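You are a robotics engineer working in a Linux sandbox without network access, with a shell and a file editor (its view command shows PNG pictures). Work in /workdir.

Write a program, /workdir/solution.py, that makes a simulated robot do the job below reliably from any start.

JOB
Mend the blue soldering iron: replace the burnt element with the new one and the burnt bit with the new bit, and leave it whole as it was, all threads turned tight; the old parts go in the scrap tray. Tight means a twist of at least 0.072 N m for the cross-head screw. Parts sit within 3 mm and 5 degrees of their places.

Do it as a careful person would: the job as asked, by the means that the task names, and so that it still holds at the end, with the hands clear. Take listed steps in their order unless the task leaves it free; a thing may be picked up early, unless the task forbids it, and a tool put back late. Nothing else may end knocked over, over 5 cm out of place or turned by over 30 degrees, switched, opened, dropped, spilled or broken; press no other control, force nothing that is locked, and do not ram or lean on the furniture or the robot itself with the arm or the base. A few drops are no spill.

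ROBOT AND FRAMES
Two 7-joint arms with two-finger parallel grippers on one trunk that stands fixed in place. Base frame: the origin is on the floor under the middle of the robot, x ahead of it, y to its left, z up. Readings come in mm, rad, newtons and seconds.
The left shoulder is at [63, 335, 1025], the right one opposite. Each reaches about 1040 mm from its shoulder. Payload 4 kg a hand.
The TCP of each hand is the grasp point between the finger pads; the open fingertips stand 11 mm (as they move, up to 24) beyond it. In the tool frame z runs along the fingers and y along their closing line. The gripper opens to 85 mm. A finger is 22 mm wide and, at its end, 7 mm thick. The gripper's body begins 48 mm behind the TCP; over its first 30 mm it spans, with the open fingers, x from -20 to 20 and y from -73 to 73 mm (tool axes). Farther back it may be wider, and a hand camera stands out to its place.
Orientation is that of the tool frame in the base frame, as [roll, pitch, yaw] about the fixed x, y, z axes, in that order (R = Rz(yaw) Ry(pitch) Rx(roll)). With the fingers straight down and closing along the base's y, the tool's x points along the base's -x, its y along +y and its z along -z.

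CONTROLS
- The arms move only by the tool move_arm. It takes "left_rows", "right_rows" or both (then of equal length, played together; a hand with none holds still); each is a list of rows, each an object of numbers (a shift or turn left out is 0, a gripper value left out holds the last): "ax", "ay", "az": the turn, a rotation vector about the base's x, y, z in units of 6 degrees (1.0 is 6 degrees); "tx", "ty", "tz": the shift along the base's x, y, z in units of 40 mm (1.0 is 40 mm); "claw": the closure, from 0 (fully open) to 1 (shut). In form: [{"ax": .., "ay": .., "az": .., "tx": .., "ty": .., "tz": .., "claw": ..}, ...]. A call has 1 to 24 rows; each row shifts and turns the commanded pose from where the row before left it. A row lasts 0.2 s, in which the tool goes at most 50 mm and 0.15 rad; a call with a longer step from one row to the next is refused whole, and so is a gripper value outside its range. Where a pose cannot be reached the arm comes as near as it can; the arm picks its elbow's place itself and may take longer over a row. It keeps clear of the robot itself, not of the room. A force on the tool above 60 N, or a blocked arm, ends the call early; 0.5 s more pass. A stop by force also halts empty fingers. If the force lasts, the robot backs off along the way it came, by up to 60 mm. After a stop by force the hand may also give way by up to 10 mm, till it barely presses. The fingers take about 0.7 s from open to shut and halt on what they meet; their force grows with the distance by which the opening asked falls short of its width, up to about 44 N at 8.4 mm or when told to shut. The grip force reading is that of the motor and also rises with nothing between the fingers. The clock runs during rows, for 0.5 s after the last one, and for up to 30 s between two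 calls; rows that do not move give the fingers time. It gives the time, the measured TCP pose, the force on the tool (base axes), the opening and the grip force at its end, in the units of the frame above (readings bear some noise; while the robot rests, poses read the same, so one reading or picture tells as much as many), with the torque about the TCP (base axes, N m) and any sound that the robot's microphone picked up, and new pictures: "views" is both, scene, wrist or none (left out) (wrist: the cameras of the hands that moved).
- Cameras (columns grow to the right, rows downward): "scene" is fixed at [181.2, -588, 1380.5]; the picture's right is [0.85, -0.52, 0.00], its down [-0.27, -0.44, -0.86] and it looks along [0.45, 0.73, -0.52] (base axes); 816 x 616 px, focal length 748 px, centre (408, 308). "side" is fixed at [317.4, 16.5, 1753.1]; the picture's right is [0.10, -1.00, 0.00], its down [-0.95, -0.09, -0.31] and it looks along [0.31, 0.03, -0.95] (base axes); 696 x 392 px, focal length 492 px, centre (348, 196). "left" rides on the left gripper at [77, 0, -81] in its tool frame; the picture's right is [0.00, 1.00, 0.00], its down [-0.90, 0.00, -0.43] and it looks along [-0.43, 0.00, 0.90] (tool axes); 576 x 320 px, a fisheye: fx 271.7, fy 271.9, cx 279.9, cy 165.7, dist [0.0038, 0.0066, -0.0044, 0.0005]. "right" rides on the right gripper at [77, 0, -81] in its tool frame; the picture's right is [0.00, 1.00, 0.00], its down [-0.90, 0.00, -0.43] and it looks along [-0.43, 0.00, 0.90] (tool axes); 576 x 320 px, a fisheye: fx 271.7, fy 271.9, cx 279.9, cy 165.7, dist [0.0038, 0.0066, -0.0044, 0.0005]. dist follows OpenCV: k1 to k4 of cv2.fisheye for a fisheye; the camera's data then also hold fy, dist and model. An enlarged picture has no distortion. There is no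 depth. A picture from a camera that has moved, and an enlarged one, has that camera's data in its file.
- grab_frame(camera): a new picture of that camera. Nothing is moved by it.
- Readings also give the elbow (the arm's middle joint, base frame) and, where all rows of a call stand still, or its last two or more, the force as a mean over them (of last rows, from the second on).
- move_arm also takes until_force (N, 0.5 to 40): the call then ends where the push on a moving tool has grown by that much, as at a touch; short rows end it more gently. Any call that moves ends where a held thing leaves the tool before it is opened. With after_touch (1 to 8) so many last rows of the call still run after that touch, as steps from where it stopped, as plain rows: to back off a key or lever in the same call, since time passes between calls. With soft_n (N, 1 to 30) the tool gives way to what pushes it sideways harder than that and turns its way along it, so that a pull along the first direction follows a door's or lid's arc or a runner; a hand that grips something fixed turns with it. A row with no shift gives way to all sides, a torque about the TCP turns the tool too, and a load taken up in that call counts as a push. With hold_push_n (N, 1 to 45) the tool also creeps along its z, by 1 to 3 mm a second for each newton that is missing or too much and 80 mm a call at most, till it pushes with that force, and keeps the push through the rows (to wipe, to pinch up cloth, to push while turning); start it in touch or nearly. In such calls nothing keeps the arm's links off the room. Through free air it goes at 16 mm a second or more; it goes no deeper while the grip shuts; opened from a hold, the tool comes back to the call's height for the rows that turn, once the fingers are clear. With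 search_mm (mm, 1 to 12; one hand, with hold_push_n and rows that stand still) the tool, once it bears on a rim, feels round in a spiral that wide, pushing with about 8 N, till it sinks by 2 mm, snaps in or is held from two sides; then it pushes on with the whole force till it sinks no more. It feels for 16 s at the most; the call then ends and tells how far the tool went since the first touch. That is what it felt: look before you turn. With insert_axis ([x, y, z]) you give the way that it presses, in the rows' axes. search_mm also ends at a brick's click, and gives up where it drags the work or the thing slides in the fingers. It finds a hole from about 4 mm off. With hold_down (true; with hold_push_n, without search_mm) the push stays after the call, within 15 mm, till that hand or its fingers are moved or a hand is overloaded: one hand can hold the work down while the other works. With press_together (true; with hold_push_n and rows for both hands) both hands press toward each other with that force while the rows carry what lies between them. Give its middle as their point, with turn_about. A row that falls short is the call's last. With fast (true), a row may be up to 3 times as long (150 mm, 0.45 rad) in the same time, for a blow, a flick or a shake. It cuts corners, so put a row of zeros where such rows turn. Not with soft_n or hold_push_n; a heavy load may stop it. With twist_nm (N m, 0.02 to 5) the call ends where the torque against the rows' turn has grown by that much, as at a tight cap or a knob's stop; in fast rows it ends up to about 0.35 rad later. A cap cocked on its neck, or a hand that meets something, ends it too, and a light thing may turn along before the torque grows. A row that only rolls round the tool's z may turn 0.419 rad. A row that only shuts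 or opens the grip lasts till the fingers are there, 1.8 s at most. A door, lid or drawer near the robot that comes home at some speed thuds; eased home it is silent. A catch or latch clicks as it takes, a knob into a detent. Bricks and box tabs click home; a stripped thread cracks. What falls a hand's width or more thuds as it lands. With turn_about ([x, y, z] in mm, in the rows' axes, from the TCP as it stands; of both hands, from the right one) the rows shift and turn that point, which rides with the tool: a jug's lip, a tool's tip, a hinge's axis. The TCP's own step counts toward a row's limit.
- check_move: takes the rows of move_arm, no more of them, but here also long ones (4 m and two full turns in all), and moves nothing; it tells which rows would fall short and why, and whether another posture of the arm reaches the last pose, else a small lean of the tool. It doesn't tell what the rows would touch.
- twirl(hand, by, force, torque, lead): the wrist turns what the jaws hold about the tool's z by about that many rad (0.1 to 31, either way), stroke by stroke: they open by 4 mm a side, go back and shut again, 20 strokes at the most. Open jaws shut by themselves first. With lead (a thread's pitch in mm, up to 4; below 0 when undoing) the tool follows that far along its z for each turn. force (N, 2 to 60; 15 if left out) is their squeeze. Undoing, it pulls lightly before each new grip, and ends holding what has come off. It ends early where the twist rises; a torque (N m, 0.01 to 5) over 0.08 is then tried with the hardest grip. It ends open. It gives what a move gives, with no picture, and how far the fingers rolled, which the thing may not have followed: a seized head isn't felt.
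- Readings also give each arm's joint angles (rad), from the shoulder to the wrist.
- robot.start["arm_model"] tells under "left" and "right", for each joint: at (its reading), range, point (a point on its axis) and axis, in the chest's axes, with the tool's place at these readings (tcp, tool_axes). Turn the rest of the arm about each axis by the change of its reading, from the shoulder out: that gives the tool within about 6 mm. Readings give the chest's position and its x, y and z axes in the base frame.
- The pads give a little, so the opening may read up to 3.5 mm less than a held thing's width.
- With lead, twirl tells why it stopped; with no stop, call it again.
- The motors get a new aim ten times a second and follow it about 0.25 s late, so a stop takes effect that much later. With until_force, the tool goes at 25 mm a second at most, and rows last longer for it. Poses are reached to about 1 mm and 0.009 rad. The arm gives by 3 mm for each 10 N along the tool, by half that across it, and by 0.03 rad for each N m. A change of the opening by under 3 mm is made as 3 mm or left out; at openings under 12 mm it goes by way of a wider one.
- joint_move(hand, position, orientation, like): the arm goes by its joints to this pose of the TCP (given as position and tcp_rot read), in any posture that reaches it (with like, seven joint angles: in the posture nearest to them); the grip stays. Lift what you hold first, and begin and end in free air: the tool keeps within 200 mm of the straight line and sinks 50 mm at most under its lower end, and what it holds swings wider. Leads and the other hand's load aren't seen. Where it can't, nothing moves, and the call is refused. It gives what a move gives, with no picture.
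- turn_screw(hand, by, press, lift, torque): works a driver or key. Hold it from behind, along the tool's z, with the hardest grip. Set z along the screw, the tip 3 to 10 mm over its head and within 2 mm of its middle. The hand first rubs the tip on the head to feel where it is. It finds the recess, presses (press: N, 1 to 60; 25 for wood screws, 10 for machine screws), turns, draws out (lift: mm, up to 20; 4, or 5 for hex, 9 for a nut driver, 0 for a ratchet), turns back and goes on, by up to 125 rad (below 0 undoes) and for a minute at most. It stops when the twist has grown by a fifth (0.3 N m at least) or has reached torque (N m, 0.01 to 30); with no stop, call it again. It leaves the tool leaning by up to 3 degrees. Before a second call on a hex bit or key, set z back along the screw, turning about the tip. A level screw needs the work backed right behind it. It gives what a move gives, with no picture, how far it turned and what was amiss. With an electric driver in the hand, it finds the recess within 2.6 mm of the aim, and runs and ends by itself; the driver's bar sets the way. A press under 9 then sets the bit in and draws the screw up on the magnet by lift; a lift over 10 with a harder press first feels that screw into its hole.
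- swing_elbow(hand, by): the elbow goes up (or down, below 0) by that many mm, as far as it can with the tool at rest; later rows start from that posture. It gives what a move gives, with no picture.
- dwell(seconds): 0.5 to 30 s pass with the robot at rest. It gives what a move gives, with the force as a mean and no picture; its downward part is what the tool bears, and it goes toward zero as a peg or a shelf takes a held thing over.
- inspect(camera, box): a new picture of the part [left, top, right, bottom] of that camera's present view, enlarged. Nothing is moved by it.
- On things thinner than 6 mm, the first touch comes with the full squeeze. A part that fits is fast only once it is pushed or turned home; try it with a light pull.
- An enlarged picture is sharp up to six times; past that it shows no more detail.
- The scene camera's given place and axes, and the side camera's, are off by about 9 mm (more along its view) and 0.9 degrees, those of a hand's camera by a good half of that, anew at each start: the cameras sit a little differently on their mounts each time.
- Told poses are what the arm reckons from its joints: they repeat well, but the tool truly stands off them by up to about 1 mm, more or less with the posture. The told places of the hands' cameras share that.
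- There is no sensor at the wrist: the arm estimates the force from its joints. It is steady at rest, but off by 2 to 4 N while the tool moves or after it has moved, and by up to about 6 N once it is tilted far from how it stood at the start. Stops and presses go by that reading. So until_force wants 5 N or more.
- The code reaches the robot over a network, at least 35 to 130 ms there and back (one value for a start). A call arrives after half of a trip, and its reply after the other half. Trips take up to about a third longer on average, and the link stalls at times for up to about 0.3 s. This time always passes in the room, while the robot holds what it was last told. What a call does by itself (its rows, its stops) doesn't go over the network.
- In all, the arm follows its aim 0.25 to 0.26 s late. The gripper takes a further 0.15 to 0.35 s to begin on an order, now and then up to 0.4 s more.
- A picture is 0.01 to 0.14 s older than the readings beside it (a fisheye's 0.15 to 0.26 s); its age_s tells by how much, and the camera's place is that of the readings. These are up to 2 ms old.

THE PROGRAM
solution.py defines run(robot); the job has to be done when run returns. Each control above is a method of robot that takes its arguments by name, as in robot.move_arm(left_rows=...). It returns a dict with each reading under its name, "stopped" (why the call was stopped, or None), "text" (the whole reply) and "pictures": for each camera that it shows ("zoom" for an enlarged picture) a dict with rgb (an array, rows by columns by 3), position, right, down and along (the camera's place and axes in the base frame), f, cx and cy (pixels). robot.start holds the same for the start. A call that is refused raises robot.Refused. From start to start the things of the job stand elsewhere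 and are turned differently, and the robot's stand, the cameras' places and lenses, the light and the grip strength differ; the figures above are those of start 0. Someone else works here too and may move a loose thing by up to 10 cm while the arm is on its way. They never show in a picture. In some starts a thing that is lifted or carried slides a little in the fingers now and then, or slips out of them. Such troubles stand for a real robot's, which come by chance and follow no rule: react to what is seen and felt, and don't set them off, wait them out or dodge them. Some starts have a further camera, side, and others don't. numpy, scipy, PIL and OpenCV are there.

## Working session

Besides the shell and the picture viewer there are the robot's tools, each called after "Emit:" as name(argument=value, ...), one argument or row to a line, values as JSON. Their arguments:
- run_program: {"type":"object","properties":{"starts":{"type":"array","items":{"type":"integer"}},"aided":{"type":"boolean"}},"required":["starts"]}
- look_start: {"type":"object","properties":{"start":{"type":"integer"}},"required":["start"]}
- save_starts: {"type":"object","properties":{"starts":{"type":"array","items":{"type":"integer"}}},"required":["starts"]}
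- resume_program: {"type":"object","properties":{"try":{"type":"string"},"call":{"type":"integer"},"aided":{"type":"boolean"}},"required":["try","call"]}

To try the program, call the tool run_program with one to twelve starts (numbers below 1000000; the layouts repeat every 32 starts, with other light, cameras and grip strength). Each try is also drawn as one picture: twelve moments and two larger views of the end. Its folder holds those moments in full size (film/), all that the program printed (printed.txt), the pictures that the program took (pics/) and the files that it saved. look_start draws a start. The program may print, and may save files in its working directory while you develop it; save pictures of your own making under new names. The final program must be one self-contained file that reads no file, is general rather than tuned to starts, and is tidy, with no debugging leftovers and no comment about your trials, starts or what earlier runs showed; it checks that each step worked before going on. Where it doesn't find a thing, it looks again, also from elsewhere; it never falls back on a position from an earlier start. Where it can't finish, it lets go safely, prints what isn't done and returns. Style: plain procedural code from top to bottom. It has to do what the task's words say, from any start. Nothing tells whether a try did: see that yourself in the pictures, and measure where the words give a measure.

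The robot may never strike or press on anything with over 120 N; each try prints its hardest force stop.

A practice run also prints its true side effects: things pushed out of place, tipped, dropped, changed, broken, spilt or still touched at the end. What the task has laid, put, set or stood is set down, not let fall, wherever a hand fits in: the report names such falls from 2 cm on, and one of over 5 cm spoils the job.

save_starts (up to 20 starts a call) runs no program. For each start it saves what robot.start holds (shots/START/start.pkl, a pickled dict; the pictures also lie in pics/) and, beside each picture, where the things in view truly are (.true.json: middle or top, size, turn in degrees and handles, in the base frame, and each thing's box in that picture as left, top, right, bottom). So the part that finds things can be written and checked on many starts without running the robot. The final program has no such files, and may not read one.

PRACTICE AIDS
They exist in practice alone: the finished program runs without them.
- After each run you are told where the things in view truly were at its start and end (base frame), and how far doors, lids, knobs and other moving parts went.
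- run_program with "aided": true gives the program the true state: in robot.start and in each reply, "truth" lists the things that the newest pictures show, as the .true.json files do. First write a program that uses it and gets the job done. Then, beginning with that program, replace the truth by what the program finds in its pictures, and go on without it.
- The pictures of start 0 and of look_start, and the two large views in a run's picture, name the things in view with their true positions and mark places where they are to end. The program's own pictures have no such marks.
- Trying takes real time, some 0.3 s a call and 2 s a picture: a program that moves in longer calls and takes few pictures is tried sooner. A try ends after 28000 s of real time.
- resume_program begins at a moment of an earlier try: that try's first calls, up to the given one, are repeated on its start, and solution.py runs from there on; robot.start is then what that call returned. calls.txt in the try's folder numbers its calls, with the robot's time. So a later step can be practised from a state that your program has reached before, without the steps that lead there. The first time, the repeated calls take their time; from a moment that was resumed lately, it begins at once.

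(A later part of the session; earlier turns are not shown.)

```bash
cd /workdir && ls && wc -l src/*.py && cat src/p8.py
```

```text
cal0.py
cal1.py
cal2.py
dims.py
drops.py
e.py
ed.py
exp1.py
final_044.py
kin.py
lg.sh
lib0.py
log.txt
mk.sh
mkdrops.py
off.py
offall.py
pics
probe_look.py
pv.py
runs
sh.py
shots
solution.py
src
src_031
src_032
src_033
src_034
src_035
src_036
src_044
src_050
start0
t1.py
t2.py
t_absent.py
t_aim.py
t_aim2.py
t_all.py
t_all2.py
t_b1.py
t_b2.py
t_balls.py
t_bare.py
t_bare2.py
t_bench.py
t_c2.py
t_c3.py
t_cam.py
t_cases.py
t_ch.py
t_diff.py
t_drop.py
t_drv.py
t_drv2.py
t_drv3.py
t_e37.py
t_e38.py
t_fl.py
t_g1.py
t_g2.py
t_g3.py
t_g4.py
t_g5.py
t_h.py
t_h2.py
t_hand.py
t_hv.py
t_kin.py
t_last.py
t_leaf.py
t_lean.py
t_lie.py
t_lie2.py
t_m.py
t_m2.py
t_near.py
t_near2.py
t_nov.py
t_pairs.py
t_pass.py
t_paths.py
t_pk.py
t_post.py
t_pr.py
t_q.py
t_q2.py
t_q3.py
t_r.py
t_reach.py
t_ref.py
t_refit.py
t_search.py
t_sh.py
t_slide.py
t_spin.py
t_st.py
t_stand.py
t_str.py
t_sv.py
t_tip.py
t_tool.py
t_tool2.py
t_way.py
t_when.py
th.py
tmp
tools_sheet.py
vc.py
vf.py
vis0.py
vv.py
vz.py
   197 src/dev.py
   402 src/p1.py
    70 src/p2.py
    40 src/p3.py
   344 src/p4.py
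    55 src/p5.py
   248 src/p6.py
   287 src/p7.py
   229 src/p8.py
   141 src/p9.py
  2013 total


# ---------------------------------------------------------------- the driver

DRIVER_LENGTH = 204
STROKE_RISE = 0.6       # of a screw in one stroke of 270 degrees
BERTH = 8               # the tip comes down so far outside a screw, to keep off the element's tube
FREE = 5.2              # the thread's depth, and a quarter turn for the tip to find the recess
undone = dict.fromkeys(SCREWS, 0)       # how far the strokes have raised each screw


def driver_grip(hand, frame):
    """The right hand takes the driver across its collar, the left one from behind."""
    if hand == "right":
        return grip_pose(frame, UP, *GRIPS["driver", "lying"][0])
    return join(spun(frame, bearing(UP @ frame[1])), upright((0, 0, 43)))


def pass_driver(giver):
    """Hand the driver over to the other hand."""
    taker = other_hand(giver)
    meeting = np.array([things["iron"][0][0] - 125, 30, state["bench"] + 220]), tool_axes(90, 88)
    park(taker)
    set_fingers(taker, 60)
    begin_route(giver, [[driver_grip(giver, meeting)]], width(giver))
    see_grasp(giver, spread=(2, 0.5, 2, 0.5, 2, 0.5))
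    frame = join(pose(giver), held[giver][1])
    begin_route(taker, [[backed(driver_grip(taker, frame), 75)]], 60)
    found, quality = refine([look(taker, place(frame, (0, 0, 70)), 90)], [("driver", frame)], (2, 2, 2, 0.7, 0.7, 0))
    frame = found if quality > 0.3 else frame
    tool = driver_grip(taker, frame)
    stopped = move_to(taker, tool, step=8, until_force=10)
    settle(taker, (0, 0, 0), tool[0], 0.8, 2)
    set_fingers(taker, 60 if stopped else 0)
    check_grip(giver)
    if not 20 < width(taker) < 38:
        set_fingers(taker, 60)
        move_to(taker, backed(tool, 75))
        raise Failed("the driver could not be handed over")
    held[taker] = "driver", join(invert(pose(taker)), frame)
    del held[giver]
    set_fingers(giver, 60)
    move_to(giver, backed(pose(giver), 75))
    check_grip(taker)


def driver_tip():
    return place(held["left"][1], DRIVER_LENGTH * UP)


def spin_driver(axis, degrees, rise=0, **how):
    """Turn the driver about its tip, rising by so much meanwhile; tell why that was stopped, if it was."""
    calls = 1 if how.get("fast") else 3
    count = int(abs(degrees) / 13) + 1
    rows = [row(axis * rise / count / calls, axis * np.radians(degrees) / count / calls)] * count + [row()] * 2
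    for _ in range(calls):
        stopped = play("left", rows, turn_about=(pose("left")[1] @ driver_tip()).tolist(), **how)
        if stopped:
            return stopped
    return ""


def berth(name):
    return BERTH * things["iron"][1] @ heading(SCREWS[name])


def take_stations(name, way):
    """The right hand goes to watch a screw from the side, the left one holds the driver high over it.

    The driver leans toward the shoulder as far as the arm's reach asks for. Gives the tool's axes for the work.
    """
    head, iron = place(join(things["iron"], screw_seat(name, LOOSE)), (0, 0, 19)), things["iron"][0]
    sides = [bearing(head - iron) + s * a for s in (-1, 1) for a in range(60, 121, 10)]
    watches = [[(head + 5 * UP - tool_axes(side, 78) @ (15, 0, 90), tool_axes(side, 78))] for side in sides]
    if rate_routes("right", watches, width("right"))[0].min() > 5:
        park("left")
    side = sides[begin_route("right", watches, width("right"))]
    inward = bearing(chain("left", reading("left", "joint angles")[None])[2][0, 1] - head)
    options, routes = [], []
    for lean, aside in [(0, 0), *itertools.product((2.5, 5, 7, 9, 11), (-25, 0, 25))]:
        hinge = heading(inward + 90 + aside)
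        leant = about(hinge, lean)
        if np.linalg.norm((head + 80 * leant @ UP - iron)[:2]) < 15.5:
            continue
        for roll in side + np.add.outer((90, 270), (-25, 0, 25)).ravel():
            turns = [leant @ tool_axes(roll + way * quarter, 0) for quarter in (0, 90, 180, 270)]
            poses = [(95 * UP + berth(name), about(hinge, 9) @ turns[0])] + [(15 * UP, axes) for axes in turns]
            routes.append([(head + offset - axes @ driver_tip(), axes) for offset, axes in poses])
            options.append((0.04 * lean ** 2, turns[0]))
    return options[begin_route("left", routes, width("left"), extra=np.array([cost for cost, _ in options]))][1]


def watch(name, iron_seen, spread=(2.5, 0.05, 3, 0.02, 1.5, 0)):
    """See the driver's tip and the screw from the side; gives how high the screw stands over its tight place.

    iron_seen is where the right hand sees the iron; it ties that hand's view to the left hand's.
    """
    seat = join(things["iron"], screw_seat(name, TIGHT))
    feet = seat[0] + np.outer(np.arange(-1.5, 6.5, 0.1), UP)
    for _ in range(3):
        view = look("right", place(things[name], (0, 0, 32)), 48)
        view["tool"] = shifted(view["tool"], things["iron"][0] - iron_seen)
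        score = rate_poses([view], [("head", seat)], feet, np.tile(seat[1], (len(feet), 1, 1)), 0.3, 0.7)
        peaks = score == maximum_filter1d(score, 21)        # a pin behind the screw can look like its recess
        fits = [refine([view], [("screw", (foot, seat[1]))], (0.6, 0.6, 0.1, 1.5, 1.5, 0)) for foot in feet[peaks]]
        frame, quality = fits[np.argmax(score[peaks] * [quality for _, quality in fits])]
        if see_grasp("left", view, spread) and quality > 0.27:
            things[name] = frame
            return (frame[0] - seat[0])[2]
        spread = 1.5 * np.array(spread)
    state["unseen"] = name
    raise Failed("the %s or the driver's tip is not seen" % name)


def driver_sits_well():
    position, axes = held["left"][1]
    grip = position + 43 * axes[:, 2]
    return abs(grip[0]) < 6 and -12 < grip[2] < 16 and axes[2, 2] > np.cos(np.radians(4))


def aim_driver(name, axes, way):
    """Bring the driver's tip over a screw and measure both from all sides; gives where the right hand sees the iron."""
    axis = -axes[:, 2]
    sight("left", "iron")
    beside = place(things[name], (0, 0, 19)) + 18 * axis + berth(name)
    if move_to("left", (beside - axes @ driver_tip(), axes), step=8, until_force=10):
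        raise Failed("the driver has met something over the %s" % name)
    view = look("right", things["iron"][0] + 10 * UP, 48)
    seen, quality = refine([view], parts_of(group("iron")), (2, 2, 2, 0, 0, 0.3))
    if quality < 0.4 or not sight("left", "iron"):
        raise Failed("the iron is not seen")
    watch(name, seen[0])
    shift_by("left", place(things[name], (0, 0, 19)) + 12 * axis - place(pose("left"), driver_tip()))
    first = things["iron"]
    spin_driver(axis, 180 * way, fast=True)
    if sight("left", "iron"):       # the camera's errors cancel between opposite sides
        move_group(group("iron"), ((first[0] + things["iron"][0]) / 2, first[1]))
    watch(name, seen[0])
    spin_driver(axis, -90 * way, fast=True)
    watch(name, seen[0], (0.05, 1, 0.05, 0.5, 0.02, 0))
    spin_driver(axis, -90 * way, fast=True)
    return seen[0]


def stroke(name, axis, way, threaded, **how):
    """One turn of the driver through 270 degrees; tell whether the twist against it stopped it.

    A screw that is off its thread rides up on a tip that bears on it sideways, so the tip is drawn out slowly.
    """
    head, start = place(things[name], (0, 0, 19)), pose("left")[1]
    shift_by("left", head + 5 * axis - place(pose("left"), driver_tip()))
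    settle("left", driver_tip(), head + 2 * axis, 0.8, 3)
    play("left", [row(-4.5 * axis)] * 2 + [row()])
    stopped = spin_driver(axis, 270 * way, STROKE_RISE * way, **how)
    if threaded and not stopped and abs(driver_tip()[0]) > 1.2:     # straighten the driver in the fingers, on the screw
        shift_by("left", np.clip(0.7 * driver_tip()[0], -3, 3) * pose("left")[1][:, 0])
    turned = (way * np.degrees(turn_between(start, pose("left")[1]) @ axis) + 30) % 360 - 30
    shift_by("left", 16 * axis, step=2)
    spin_driver(axis, -way * (turned if stopped else 270), fast=True)
    return "torque" in stopped


def work_screw(name, axes, way):
    """Make strokes until the screw is undone or tight; tell whether it is, or the driver has to be gripped anew."""
    axis, iron_seen, stops = -axes[:, 2], aim_driver(name, axes, way), 0
    for _ in range(25):
        height = watch(name, iron_seen)
        undone[name] = np.clip(undone[name], height - 1, height + 0.9)
        done = undone[name] > FREE if way > 0 else stops > 1 and height < 1.8
        if done or not driver_sits_well():
            return done
        if way > 0:
            # A screw that has come free can jam on the tip.
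            guard = {"twist_nm": 0.5} if undone[name] + STROKE_RISE > FREE else {}
            stroke(name, axis, way, undone[name] < 4, fast=True, **guard)
            undone[name] += STROKE_RISE
        else:
            stops = stops + 1 if stroke(name, axis, way, height < 4, fast=not stops, twist_nm=0.5) else 0
    raise Failed("the %s does not turn" % name)


def drive(name, way):
    """Undo (way 1) or tighten (way -1) a screw, beginning and ending high over it; tell whether that is done."""
    axes = take_stations(name, way)
    high = pose("left")
    if not see_grasp("left"):
        raise Failed("the driver is not seen in the hand")
    try:
        return driver_sits_well() and work_screw(name, axes, way)
    finally:
        move_to("left", high, step=10)


def put_driver_back():
    """Lay the driver where it lay at first, or where someone else has put it since, and see that it stays there."""
    def alike(a, b):
        ends = np.outer((0, DRIVER_LENGTH), UP)
        return np.linalg.norm(place(a, ends) - place(b, ends), axis=1).max() < 35

    first = state["first places"]["driver"]
    home = first if alike(first, homes["driver"]) else homes["driver"]
    park("left")
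    deliver("right", None, [shifted(home, 6 * UP)])
    if confirm("right", "driver") and alike(things["driver"], home):
        del homes["driver"]
        park("right")


def drive_all(way, waiting):
    """Fetch the driver, undo or tighten the screws in the list, striking them off, and put the driver back."""
    for _ in range(40):
        try:
            if not held and not waiting and "driver" not in homes:
                return
            if not held and "driver" not in things:
                hunt("driver")
            elif not held:
                take("driver", hands=["right"])
            elif "right" in held and not waiting:
                put_driver_back()
            elif "right" in held:
                pass_driver("right")
            elif not waiting or not driver_sits_well():
                pass_driver("left")
            elif drive(waiting[0], way):
                del waiting[0]
        except Dropped as lost:
            hunt(*lost.args)
    raise Failed("the work with the driver could not be finished")
```

```bash
cd /workdir && cat src/p9.py && cat src/p1.py
```

```text
# ---------------------------------------------------------------- the job

def tray_seats(kind, across):
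    """Poses for a part just over the tray's floor."""
    (tilt, height, _), length = SHAPES[kind]["rests"][1], SHAPES[kind]["profile"][-1][0]
    turns = [about(UP, yaw) @ about(Y, tilt) for yaw in (0, 180)]
    return [((0, across, 14 + height) - axes @ (0, 0, length / 2), axes) for axes in turns]


def in_tray(name):
    return over_tray(place(things[name], [(0, 0, 0), SHAPES[kind_of(name)]["profile"][-1][0] * UP]))


def find_dropped(name, place_lost, holes):
    """A part that fell near one of the holes is looked for there when it is taken again, any other on the bench."""
    near = [(np.linalg.norm((frame[0] - place_lost)[:2]), host, frame) for host, frame in holes]
    _, host, frame = min(near + [(90, None, None)], key=lambda each: each[0])
    if host:
        hosts[name], things[name] = host, frame
    else:
        hunt(name, place_lost)


def carry(name, host, seats, depth=0):
    """Take a part to one of the seats on a host, and see that it is there."""
    if host == "tray" and name in things and in_tray(name):
        return      # it fell into the tray and could not be taken again
    for _ in range(8):
        holes = [(hosts[name], things[name])] if name in hosts else []
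        try:
            if name not in things:
                hunt(name)
            if name not in hosts and host == "rack":
                if not in_tray(name):
                    return      # a screw that has fallen on the bench may wait there
                lay_in_the_open(name)
                continue
            hand = take(name, [join(things[host], seat) for seat in seats])
            if not hand:
                continue
            deliver(hand, host, seats, depth)
            seat = things[name]
            if depth:
                placed = confirm(hand, name, rise_of(seat)) and things[name][0][2] < seat[0][2] + 1.8
            else:
                placed = confirm(hand, host) and in_tray(name)
            park(hand)
            if placed:
                return
        except Dropped as lost:
            find_dropped(*lost.args, holes + [(host, join(things[host], seats[0]))] * bool(depth))
    raise Failed("the %s does not stay on the %s" % (name, host))


def put_in(name):
    carry(name, "iron", [screw_seat(name, LOOSE)], 4.5)


def turn_screws(way, waiting):
    """Undo or tighten the screws in the list. One that the driver has thrown out of its hole is searched for first."""
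    name = state.pop("unseen", None)
    if name in hosts:
        _, hand, grip, _ = choose_grip(name, (), HANDS)
        begin_route(hand, ways_to_take(name, grip)[1], width(hand), [name])
        confirm(hand, name)
        park(hand)
    for name in set(waiting) - set(hosts):
        if way > 0:
            waiting.remove(name)
        else:
            put_in(name)
    drive_all(way, waiting)


def take_out(name, hole):
    """Move a screw from the iron to a hole of the rack; if it does not come, undo it further."""
    if state.pop("stuck", None) == name:
        undone[name] = FREE - STROKE_RISE / 2
        turn_screws(1, [name])
    try:
        carry(name, "rack", [upright((hole, 0, 12.5))], 9.5)
    except Failed:
        state["stuck"] = name if hosts.get(name) == "iron" else None
        raise


def clear_hands():
    """Set down what a hand holds, the driver at its place and a part on the bench, and move the hands away."""
    try:
        if "driver" in homes:
            drive_all(1, [])
        for hand in list(held):
            set_in_the_open(hand, (0, 0, 20), 0)
    except (Failed, state["robot"].Refused):
        for hand in list(held):
            name, grasp = held.pop(hand)
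            shift_by(hand, (state["bench"] - pose(hand)[0][2]) * UP, step=5, until_force=6)
            things[name] = join(pose(hand), grasp)
            back_off(hand, width(hand) + 12, 60)
    for hand in HANDS:
        with contextlib.suppress(Failed):
            park(hand)


def steps():
    yield "finding the things", survey, ()
    yield "scrapping the burnt bit", carry, ("old bit", "tray", tray_seats("bit", -30))
    yield "undoing the screws", turn_screws, (1, list(SCREWS))
    for name, hole in zip(SCREWS, (-60, -30, 0)):
        yield "taking out the " + name, take_out, (name, hole)
    yield "scrapping the burnt element", carry, ("old element", "tray", tray_seats("element", 14))
    yield "fitting the new element", carry, ("new element", "iron", [upright(ELEMENT_SEAT)], 10.5)
    for name in reversed(SCREWS):
        yield "putting in the " + name, put_in, (name,)
    yield "tightening the screws", turn_screws, (-1, list(SCREWS))
    yield "fitting the new bit", carry, ("new bit", "iron", [upright(BIT_SEAT)], 22.5)


def attempt(title, step, args):
    """Do a step, with up to six tries; tell whether it worked."""
    for _ in range(6):
        try:
            step(*args)
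            return True
        except (Failed, state["robot"].Refused) as trouble:
            print("Trouble in %s: %s" % (title, trouble))
            clear_hands()
    return False


def run(robot):
    state.update(robot=robot, now=robot.start, arms=robot.start["arm_model"], bench=745.0,
                 mounts=dict.fromkeys(HANDS, MOUNT))
    plan = list(steps())
    for number, step in enumerate(plan):
        if not attempt(*step):
            print("Not done: " + "; ".join(title for title, _, _ in plan[number:]) + ".")
            return
    print("The iron is mended.")
"""Mend the soldering iron: change its element and its bit.

Lengths are in mm. A pose is a pair (position, rotation matrix). The frame of a
round part has its origin at the part's foot and its z along the part's axis.
"""
import contextlib
import functools
import itertools
import time

import cv2
import numpy as np
from scipy.ndimage import maximum_filter1d
from scipy.optimize import least_squares
from scipy.spatial.transform import Rotation

X, Y, UP = np.eye(3)
HANDS = ("left", "right")
SIDE = {"left": 1, "right": -1}
BENCH_EDGE = 400        # x of the front edge

# Besides these, state holds the robot, its last reading, its arms' models, the cameras' mounts and the bench's height.
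state = {"vain hunts": 0, "dice": np.random.default_rng(0)}
things = {}     # name -> pose in the base frame, as last seen or set down
hosts = {}      # name -> the thing that it sits on or in
held = {}       # hand -> (name, pose in the tool frame)
homes = {}      # name -> the pose that it was first taken from
stations = []   # views of the bench as it was at first


class Failed(Exception):
    """A step did not work."""


class NoWay(Failed):
    """An arm cannot get to a place."""


class Dropped(Failed):
    """A thing has left the fingers; the arguments are its name and the place."""


def kind_of(name):
    return name.split()[-1]


def other_hand(hand):
    return HANDS[hand == "left"]


# ---------------------------------------------------------------- geometry

def unit(v):
    return v / np.linalg.norm(v, axis=-1, keepdims=True)


def turn(vector):
    return Rotation.from_rotvec(vector).as_matrix()


def turn_between(a, b):
    return Rotation.from_matrix(b @ np.swapaxes(a, -1, -2)).as_rotvec()


def about(axis, degrees):
    return turn(axis * np.radians(degrees))


def heading(degrees):
    return about(UP, degrees) @ X


def bearing(v):
    return np.degrees(np.arctan2(v[1], v[0]))


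def join(a, b):
    return a[0] + a[1] @ b[0], a[1] @ b[1]


def invert(a):
    return -a[1].T @ a[0], a[1].T


def place(frame, points):
    return np.asarray(points, float) @ frame[1].T + frame[0]


def shifted(frame, shift):
    return frame[0] + shift, frame[1]


def backed(tool, distance):
    return shifted(tool, -distance * tool[1][:, 2])


def spun(frame, degrees):
    return frame[0], frame[1] @ about(UP, degrees)


def close(a, b, distance, degrees):
    return np.linalg.norm(a[0] - b[0]) < distance and np.linalg.norm(turn_between(a[1], b[1])) < np.radians(degrees)


def stands(frame):
    return frame[1][2, 2] > 0.7


def lies(frame):
    return abs(frame[1][2, 2]) < 0.7


def tool_axes(side, tilt):
    """The tool leans by tilt from straight down, its wrist toward the bearing side, its camera on top."""
    return about(UP, side) @ about(Y, tilt + 180)


# ---------------------------------------------------------------- readings and plain moves

def call(name, **args):
    reply = getattr(state["robot"], name)(**args)
    if "left_position" in reply:
        state["now"] = reply
    return reply


def reading(hand, name):
    return np.array(state["now"][hand + "_" + name], float)


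def pose(hand):
    return reading(hand, "position"), Rotation.from_euler("xyz", reading(hand, "tcp_rot")).as_matrix()


def width(hand):
    return float(reading(hand, "gripper_width"))


def fingertip(opening):
    """How far the fingertips stand beyond the TCP."""
    return np.sqrt(57.5 ** 2 - (opening / 2 - 5.7) ** 2) - 33


def row(shift=(0, 0, 0), spin=(0, 0, 0)):
    values = np.r_[np.asarray(shift) / 40, np.degrees(spin) / 6]
    return dict(zip(("tx", "ty", "tz", "ax", "ay", "az"), values.tolist()))


def check_grip(hand, stopped=None):
    if hand in held and "left the tool" in (stopped or ""):
        set_fingers(hand, 0)
    if hand in held and width(hand) < 3:
        name, grasp = held.pop(hand)
        raise Dropped(name, join(pose(hand), grasp)[0])


def play(hand, rows, **how):
    """Run rows; tell why they were stopped, if they were."""
    for first in range(0, len(rows), 24):
        stopped = call("move_arm", **{hand + "_rows": rows[first:first + 24]}, **how)["stopped"]
        check_grip(hand, stopped)
        if stopped:
            return stopped
    return None


def shift_by(hand, shift, step=30, **how):
    count = int(np.linalg.norm(shift) / step) + 1
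    return play(hand, [row(np.asarray(shift) / count)] * count, **how)


def move_to(hand, goal, step=30, **how):
    start = pose(hand)
    shift, spin = goal[0] - start[0], turn_between(start[1], goal[1])
    count = int(max(np.linalg.norm(shift) / step, np.linalg.norm(spin) / 0.14)) + 1
    return play(hand, [row(shift / count, spin / count)] * count, **how)


def settle(hand, point, goal, within=0.5, tries=4):
    """Nudge the tool until a point of the tool frame is at the goal."""
    for _ in range(tries):
        miss = goal - place(pose(hand), point)
        if np.linalg.norm(miss) < within:
            break
        shift_by(hand, 0.85 * miss)


def set_fingers(hand, opening):
    call("move_arm", **{hand + "_rows": [{"claw": float(np.clip(1 - opening / 85, 0, 1))}]})


# ---------------------------------------------------------------- the arm's model

def chain(hand, angles):
    """Tool poses, joint points and joint axes for many sets of joint angles."""
    model = state["arms"][hand]
    axes = np.tile(np.array(state["now"]["chest axes"]).T, (len(angles), 1, 1))
    origin = np.tile(state["now"]["chest position"], (len(angles), 1))
    points, hinges = [], []
    for k in range(7):
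        point, hinge = np.array(model["point"][k]), unit(np.array(model["axis"][k]))
        points.append(axes @ point + origin)
        hinges.append(axes @ hinge)
        axes = axes @ turn(np.outer(angles[:, k] - model["at"][k], hinge))
        origin = points[-1] - axes @ point
    return (axes @ model["tcp"] + origin, axes @ np.array(model["tool_axes"]).T,
            np.stack(points, 1), np.stack(hinges, 1))


def solve_joints(hand, angles, position, axes, rounds):
    """Damped inverse kinematics; gives the angles, the miss in mm and the nearness to a singular posture."""
    low, high = np.array(state["arms"][hand]["range"]).T
    for _ in range(rounds):
        at, facing, points, hinges = chain(hand, angles)
        miss = np.hstack([(position - at) / 300, turn_between(facing, axes)])
        rates = np.concatenate([np.cross(hinges, at[:, None] - points) / 300, hinges], 2)
        gram = np.swapaxes(rates, 1, 2) @ rates
        step = (rates @ np.linalg.solve(gram + 1e-3 * np.eye(6), miss[..., None]))[..., 0]
        step /= np.maximum(1, np.abs(step).max(1, keepdims=True) / 0.5)
        angles = np.clip(angles + step, low + 0.06, high - 0.06)
    return angles, 300 * np.linalg.norm(miss, axis=1), np.sqrt(np.abs(np.linalg.eigvalsh(gram)[:, 0]))


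def arm_balls(hand, angles, opening):
    """Balls that cover the hand, the gap between its fingers and the forearm: their middles and radii."""
    at, facing, points, _ = chain(hand, angles)
    tip, half = fingertip(opening), opening / 2
    balls = [(77, 0, -100, 25), (50, 0, -125, 25), (0, 0, -70, 25)]
    balls += [(0, 0, z, 40) for z in (-120, -155, -195, -235, -275)] + [(0, 0, -310, 58)]
    for s in (-1, 1):
        balls += [(-43, 9 * s, -92, 12), (-43, 9 * s, -110, 12), (56, 27 * s, -154, 22)]
        balls += [(x, s * (half + y), tip - z, 0) for x in (-11, 11) for y, z in ((0, 2), (7, 2), (10, 18), (16, 38))]
        balls += [(x, s * half * share, tip - 2, 0) for x in (-11, 11) for share in (0.2, 0.5, 0.75)]
        balls += [(0, s * (half + 12), tip - 55, 17), (0, s * (half / 3 + 40), -63, 21)]
    balls = np.array(balls)
    middles = at[:, None] + balls[:, :3] @ np.swapaxes(facing, 1, 2)
    forearm = [points[:, 5] + (points[:, 3] - points[:, 5]) * f for f in (0.2, 0.4, 0.6, 0.8, 1)]
    return np.concatenate([middles, np.stack(forearm, 1)], 1), np.r_[balls[:, 3], [55] * 5]


def gaps(middles, radii, skip=(), bench=True):
    """The room that each ball has from the bench and from the known things on it."""
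    room = middles[..., 2] - (state["bench"] if bench else 0)
    for name, frame in things.items():
        if name in skip:
            continue
        for a, b, radius, top in BULK[kind_of(name)]:
            a, b = place(frame, [a, b])
            run = (b - a)[:2]
            off = middles[..., :2] - a[:2]
            off = off - np.clip(off @ run / (run @ run + 1e-9), 0, 1)[..., None] * run
            out, over = np.linalg.norm(off, axis=-1) - radius, middles[..., 2] - max(a[2], b[2]) - top
            room = np.minimum(room, np.hypot(np.maximum(out, 0), np.maximum(over, 0))
                              + np.minimum(np.maximum(out, over), 0))
    return room - radii


def load_balls(hand, angles):
    """Balls that cover what the hand holds, even if it has swung a little between the fingers."""
    if hand not in held:
        return np.empty((len(angles), 0, 3)), np.empty(0)
    name, grasp = held[hand]
    at, facing, _, _ = chain(hand, angles)
    balls = np.array([(*end, radius) for a, b, radius, _ in BULK[kind_of(name)] for end in np.linspace(a, b, 5)])
    middles = place(grasp, balls[:, :3])
    return at[:, None] + middles @ np.swapaxes(facing, 1, 2), balls[:, 3] + 0.1 * np.linalg.norm(middles, axis=1)


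def clearance(hand, angles, opening, skip=(), loaded=False):
    """The least room of the arm, and if loaded of what it holds, in each posture."""
    middles, radii = arm_balls(hand, angles, opening)
    room = (gaps(middles, radii, skip) - np.minimum(radii, 30) / 3).min(1)
    middles, radii = middles[:, radii > 20], radii[radii > 20]
    if loaded and hand in held:
        load = load_balls(hand, angles)
        room = np.minimum(room, gaps(*load, skip).min(1))
        middles, radii = np.concatenate([middles, load[0]], 1), np.r_[radii, load[1]]
    other = other_hand(hand)
    posture = reading(other, "joint angles")[None]
    for theirs, their_radii in (arm_balls(other, posture, width(other)), load_balls(other, posture)):
        apart = np.linalg.norm(middles[:, :, None] - theirs[0], axis=-1) - radii[:, None] - their_radii
        room = np.minimum(room, apart.min((1, 2), initial=1e3) - 10)
    return room


def over_trunk(hand, angles):
    """How far the elbow or the wrist comes over the trunk, where the arm refuses to go."""
    return np.maximum(415 - np.linalg.norm(chain(hand, angles)[2][:, 3:, :2] - (-300, 0), axis=2).min(1), 0)


def rate_routes(hand, routes, opening, skip=(), near=None):
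    """For each route, a list of tool poses: its cost and the best posture to begin it in.

    Postures like the present one, or like near, are preferred; the more so for carrying a load between them.
    """
    weight = 0.8 if hand in held or near is not None else 0.3
    here = reading(hand, "joint angles") if near is None else near
    seeds = [here] + [[here[0] / 2, 0.6, 0, 1.5, roll, pitch, spin]
                      for roll, pitch in ((0, 1), (0, -0.6), (1.5, 1), (-1.5, 1)) for spin in (-2, 0, 2)]
    positions = np.repeat([[p for p, _ in route] for route in routes], len(seeds), 0)
    axes = np.repeat([[a for _, a in route] for route in routes], len(seeds), 0)
    low, high = np.array(state["arms"][hand]["range"]).T
    first = angles = solve_joints(hand, np.tile(seeds, (len(routes), 1)), positions[:, 0], axes[:, 0], 20)[0]
    worst = np.zeros(len(angles))
    for k in range(positions.shape[1]):
        angles, miss, ease = solve_joints(hand, angles, positions[:, k], axes[:, k], 5)
        margin = np.minimum(angles - low, high - angles).min(1)
        room = clearance(hand, angles, opening, skip)
        worst = np.maximum(worst, 10 * np.maximum(miss - 0.5, 0) + 20 * np.maximum(0.3 - margin, 0)
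                           + 60 * np.maximum(0.12 - ease, 0) + 10 * np.maximum(0.5 - room, 0)
                           + 0.15 * np.maximum(12 - room, 0) + np.maximum(np.abs(angles[:, 2]) - 0.8, 0)
                           + 0.12 * over_trunk(hand, angles))
    cost = (worst + weight * np.abs(first - here).max(1)).reshape(len(routes), -1)
    return cost.min(1), first.reshape(len(routes), -1, 7)[np.arange(len(routes)), cost.argmin(1)]


def ways_between(hand, ends, attempt):
    """Ways from one posture to another, as lists of postures: the direct one, raised ones, then random ones."""
    if attempt < 2:
        yield ends
    dice, line = np.random.default_rng(attempt), chain(hand, ends)[0]
    over_ends = line[:, 2].max() - state["bench"] + 20
    raised = [(height, 0) for height in sorted((100, 160, 220, 290, over_ends))] + [(290, 80), (360, 60), (360, 160)]
    detours = [(count, height, back, straight, 0) for height, back in raised[2 * max(attempt - 1, 0):]
               for count, straight in ((2, 0), (4, 0), (5, 1))]
    detours += [(4 + k % 2, *dice.uniform((150, -60, 0), (400, 180, 1)), 0.25) for k in range(80)]
    for count, height, back, straight, scatter in detours:
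        knots = (np.linspace(*ends, count)
                 + scatter * dice.normal(size=(count, 7)) * np.r_[0.3, [1] * (count - 2), 0.3][:, None])
        at, facing, points, _ = chain(hand, knots)
        at += straight * (np.linspace(*line, count) - at)
        at += back * unit((points[:, 1] - at) * (1, 1, 0))
        at[:, 2] = np.maximum(at[:, 2], state["bench"] + height)
        yield np.vstack([ends[0], solve_joints(hand, knots, at, facing, 10)[0], ends[1]])


def stray(points):
    """How far a way leads out of the bench's middle, or high over it; loads are carried low and clear of the edges."""
    low = np.min([points[0], points[-1], (BENCH_EDGE + 90, -380, 0)], 0)
    high = np.max([points[0], points[-1], (750, 380, state["bench"] + 220)], 0)
    return np.linalg.norm((points - np.clip(points, low, high)) * (1, 1, 0.2), axis=1).max()


def plan_way(hand, goal, attempt):
    """Postures up to the goal on the first way that has enough room; near its ends less will do."""
    ends = np.array([reading(hand, "joint angles"), goal])
    end_rooms = clearance(hand, ends, width(hand), loaded=True) - 2
    best = -np.inf, -np.inf, None
    for way in ways_between(hand, ends, attempt):
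        postures = np.vstack([np.linspace(a, b, 25) for a, b in zip(way, way[1:])])
        points, rooms = chain(hand, postures)[0], clearance(hand, postures, width(hand), loaded=True)
        wanted = (end_rooms + 0.2 * np.linalg.norm(points[:, None] - points[[0, -1]], axis=2)).min(1)
        merit = min((rooms - np.minimum(wanted, 25)).min(), 0) - (hand in held) * max(stray(points) - 15, 0) / 30
        merit -= max(over_trunk(hand, postures).max() - over_trunk(hand, ends).max() - 10, 0) / 20
        best = max(best, (merit, rooms.min(), way), key=lambda each: each[0])
        if merit == 0:
            break
    _, room, way = best
    if room < min(*end_rooms, 3):
        return []
    stride = (0.7 if hand in held else 1) / (1 + attempt % 2)       # only short steps keep to the planned way
    return [angles for a, b in zip(way, way[1:])
            for angles in np.linspace(a, b, int(np.ceil(np.abs(b - a).max() / stride - 0.005)) + 1)[1:]]


def joint_step(hand, angles):
    """Go by the joints to a posture nearby; tell whether the arm got there."""
    at, facing, _, _ = chain(hand, angles[None])
    try:
        stopped = call("joint_move", hand=hand, position=at[0].tolist(), like=angles.tolist(),
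                       orientation=Rotation.from_matrix(facing[0]).as_euler("xyz").tolist())["stopped"]
    except state["robot"].Refused:
        return False
    check_grip(hand, stopped)
    return not stopped


def travel(hand, goal):
    """Go to a posture, on another way if need be; tell whether the arm got there."""
    for attempt in range(5):
        if np.abs(reading(hand, "joint angles") - goal).max() < 0.005:
            return True
        way = plan_way(hand, goal, attempt)
        if way and all(joint_step(hand, angles) for angles in way):
            return True
    return False


def begin_route(hand, routes, opening, skip=(), extra=0, near=None, limit=12):
    """Choose the best of the routes, go to its first pose and give its number."""
    costs, postures = rate_routes(hand, routes, opening, skip, near)
    for best in np.argsort(costs + extra)[:3]:
        if costs[best] < limit and travel(hand, postures[best]):
            return best
    raise NoWay("the %s hand finds no way to get there" % hand)


def park(hand):
    if np.linalg.norm(pose(hand)[0] - (380, 430 * SIDE[hand], state["bench"] + 380)) < 20:
        return
    begin_route(hand, [[(np.array([380, 430 * SIDE[hand], state["bench"] + 380]), tool_axes(side, 10))]
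                       for side in (120, 180, 240)], width(hand))
```

```bash
cd /workdir && cat t_kin.py && cat t_way.py && cat ed.py mk.sh && ls shots | tr '\n' ' '
```

```text
import os; os.environ['OMP_NUM_THREADS']=os.environ['OPENBLAS_NUM_THREADS']='1'
exec(open('/workdir/t_all.py').read().split("if __name__")[0]); cv2.setNumThreads(1)
from multiprocessing import Pool
WAY=[]
def setq(h,q):
    at,fa,_,_=chain(h,q[None]); n=state['now']; n[h+'_joint angles']=q; n[h+'_position']=at[0]; n[h+'_tcp_rot']=Rotation.from_matrix(fa[0]).as_euler('xyz')
def joint_step(h,q):
    if h in held: WAY.append(chain(h,np.linspace(reading(h,'joint angles'),q,12))[0]); state['dq']+=np.abs(q-reading(h,'joint angles')).max()
    setq(h,q); return True
def play(h,rows,**k):
    p,R=pose(h); q=reading(h,'joint angles')[None]
    for r in rows:
        p=p+40*np.array([r[a] for a in('tx','ty','tz')]); R=turn(np.radians(6)*np.array([r[a] for a in('ax','ay','az')]))@R
        q=solve_joints(h,q,p[None],R[None],3)[0]
    setq(h,q[0])
def set_fingers(h,o): state['now'][h+'_gripper_width']=max(o,THICKNESS[kind_of(state['name'])])
def confirm(*a): return True
def see_grasp(*a,**k): return True
def lower_into(h,goal,d): move_to(h,join(goal,invert(held[h][1]))); return True
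def job(st):
    setup(st); homes.clear(); out=[]
    for h in HANDS: setq(h,reading(h,'joint angles'))
    for title,f,a in steps():
        if f is take_out: f,a=carry,(a[0],'rack',[upright((a[1],0,12.5))],9.5)
        if f is not carry or a[0] not in things or a[1] not in things: continue
        state['name']=a[0]; WAY.clear(); state['dq']=0; t=time.time()
        try: carry(*a)
        except Failed as e: out.append((st,title,999,999,999,999,999,0)); held.clear(); continue
        P=np.vstack(WAY); lo=np.minimum(P[[0,-1]].min(0),(470,-400,0)); hi=np.maximum(P[[0,-1]].max(0),(780,400,0))
        out.append((st,title,np.linalg.norm((P-np.clip(P,lo,hi))[:,:2],axis=1).max(),P[:,2].max(),np.linalg.norm(np.diff(P,axis=0),axis=1).sum(),state['dq'],len(WAY),time.time()-t))
    return out
with Pool(2) as P: R=sum(P.map(job,[int(a) for a in sys.argv[1:]],1),[])
A=np.array([r[2:] for r in R]); ok=A[:,0]<999; print('failed',[r[:2] for r in R if r[2]==999])
for t in dict.fromkeys(r[1] for r in R):
    a=np.array([r[2:] for r in R if r[1]==t and r[2]<999]); print('%-32s stray %3.0f max %3.0f  z %4.0f len %4.0f dq %.1f steps %.1f t %.0f'%(t,a[:,0].mean(),a[:,0].max(),*a[:,1:].mean(0)))
print('ALL',A[ok].mean(0),'stray>40:',(A[ok,0]>40).mean())
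src=open('/workdir/t_drv3.py').read().split("if __name__")[0]
exec(src)
_pw=plan_way; INFO=[]
def plan_way(hand,goal,attempt):
    w=_pw(hand,goal,attempt)
    if hand in held and w:
        q0=reading(hand,'joint angles'); L=np.linspace(q0,goal,25); at,fa,_,_=chain(hand,L)
        load=gaps(*load_balls(hand,L)).min(1); arm=clearance(hand,L,width(hand)); both=clearance(hand,L,width(hand),loaded=True)
        W=np.vstack([np.linspace(a,b,5) for a,b in zip([q0]+w,w)]); a2,f2,_,_=chain(hand,W); mid=a2+f2@place(held[hand][1],100*UP)
        INFO.append((hand,np.linalg.norm(np.diff(mid,axis=0),axis=1).sum(),mid[:,0].min(),clearance(hand,W,width(hand),loaded=True).min()))
        if V: print(' ',hand,'dq',np.round(goal-q0,1),'direct: load %.0f (%.0f %.0f) arm %.0f (%.0f %.0f) both %.0f stray %.0f trunk %.0f'%(load.min(),load[0],load[-1],arm.min(),arm[0],arm[-1],both.min(),stray(at),over_trunk(hand,L).max()),'| len %.0f minx %.0f room %.0f'%INFO[-1][1:],len(w))
    return w
V='-v' in sys.argv
def job2(st):
    INFO.clear(); job(st)
    for h in HANDS:
        I=np.array([i[1:] for i in INFO if i[0]==h]); print('   ',st,h,'length %.0f minx %.0f room %.0f'%(I[:,0].sum(),I[:,1].min(),I[:,2].min()),flush=True)
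if __name__=='__main__':
    with Pool(1 if V else 2) as P: P.map(job2,[int(a) for a in sys.argv[1:] if a!='-v'],1)
def sub(f,a,b):
    f='/workdir/src/'+f+'.py'; s=open(f).read(); assert s.count(a)==1,(f,a,s.count(a)); open(f,'w').write(s.replace(a,b))
#!/bin/bash
# usage: mk.sh LAST "SKIP" "RESUME"
cd /workdir
cat src/p[1-9].py src/dev.py > solution.py
cat drops.py >> solution.py; echo "LAST=${1:-99}; SKIP=[${2}]; RESUME=${3:-None}" >> solution.py
python -c "import ast;ast.parse(open('/workdir/solution.py').read())" && wc -l solution.py
0 1 10 1001 1002 1003 1004 11 12 13 14 15 16 17 18 19 2 20 21 22 23 24 25 26 27 28 29 3 30 31 4 5 6 7 8 9 
```

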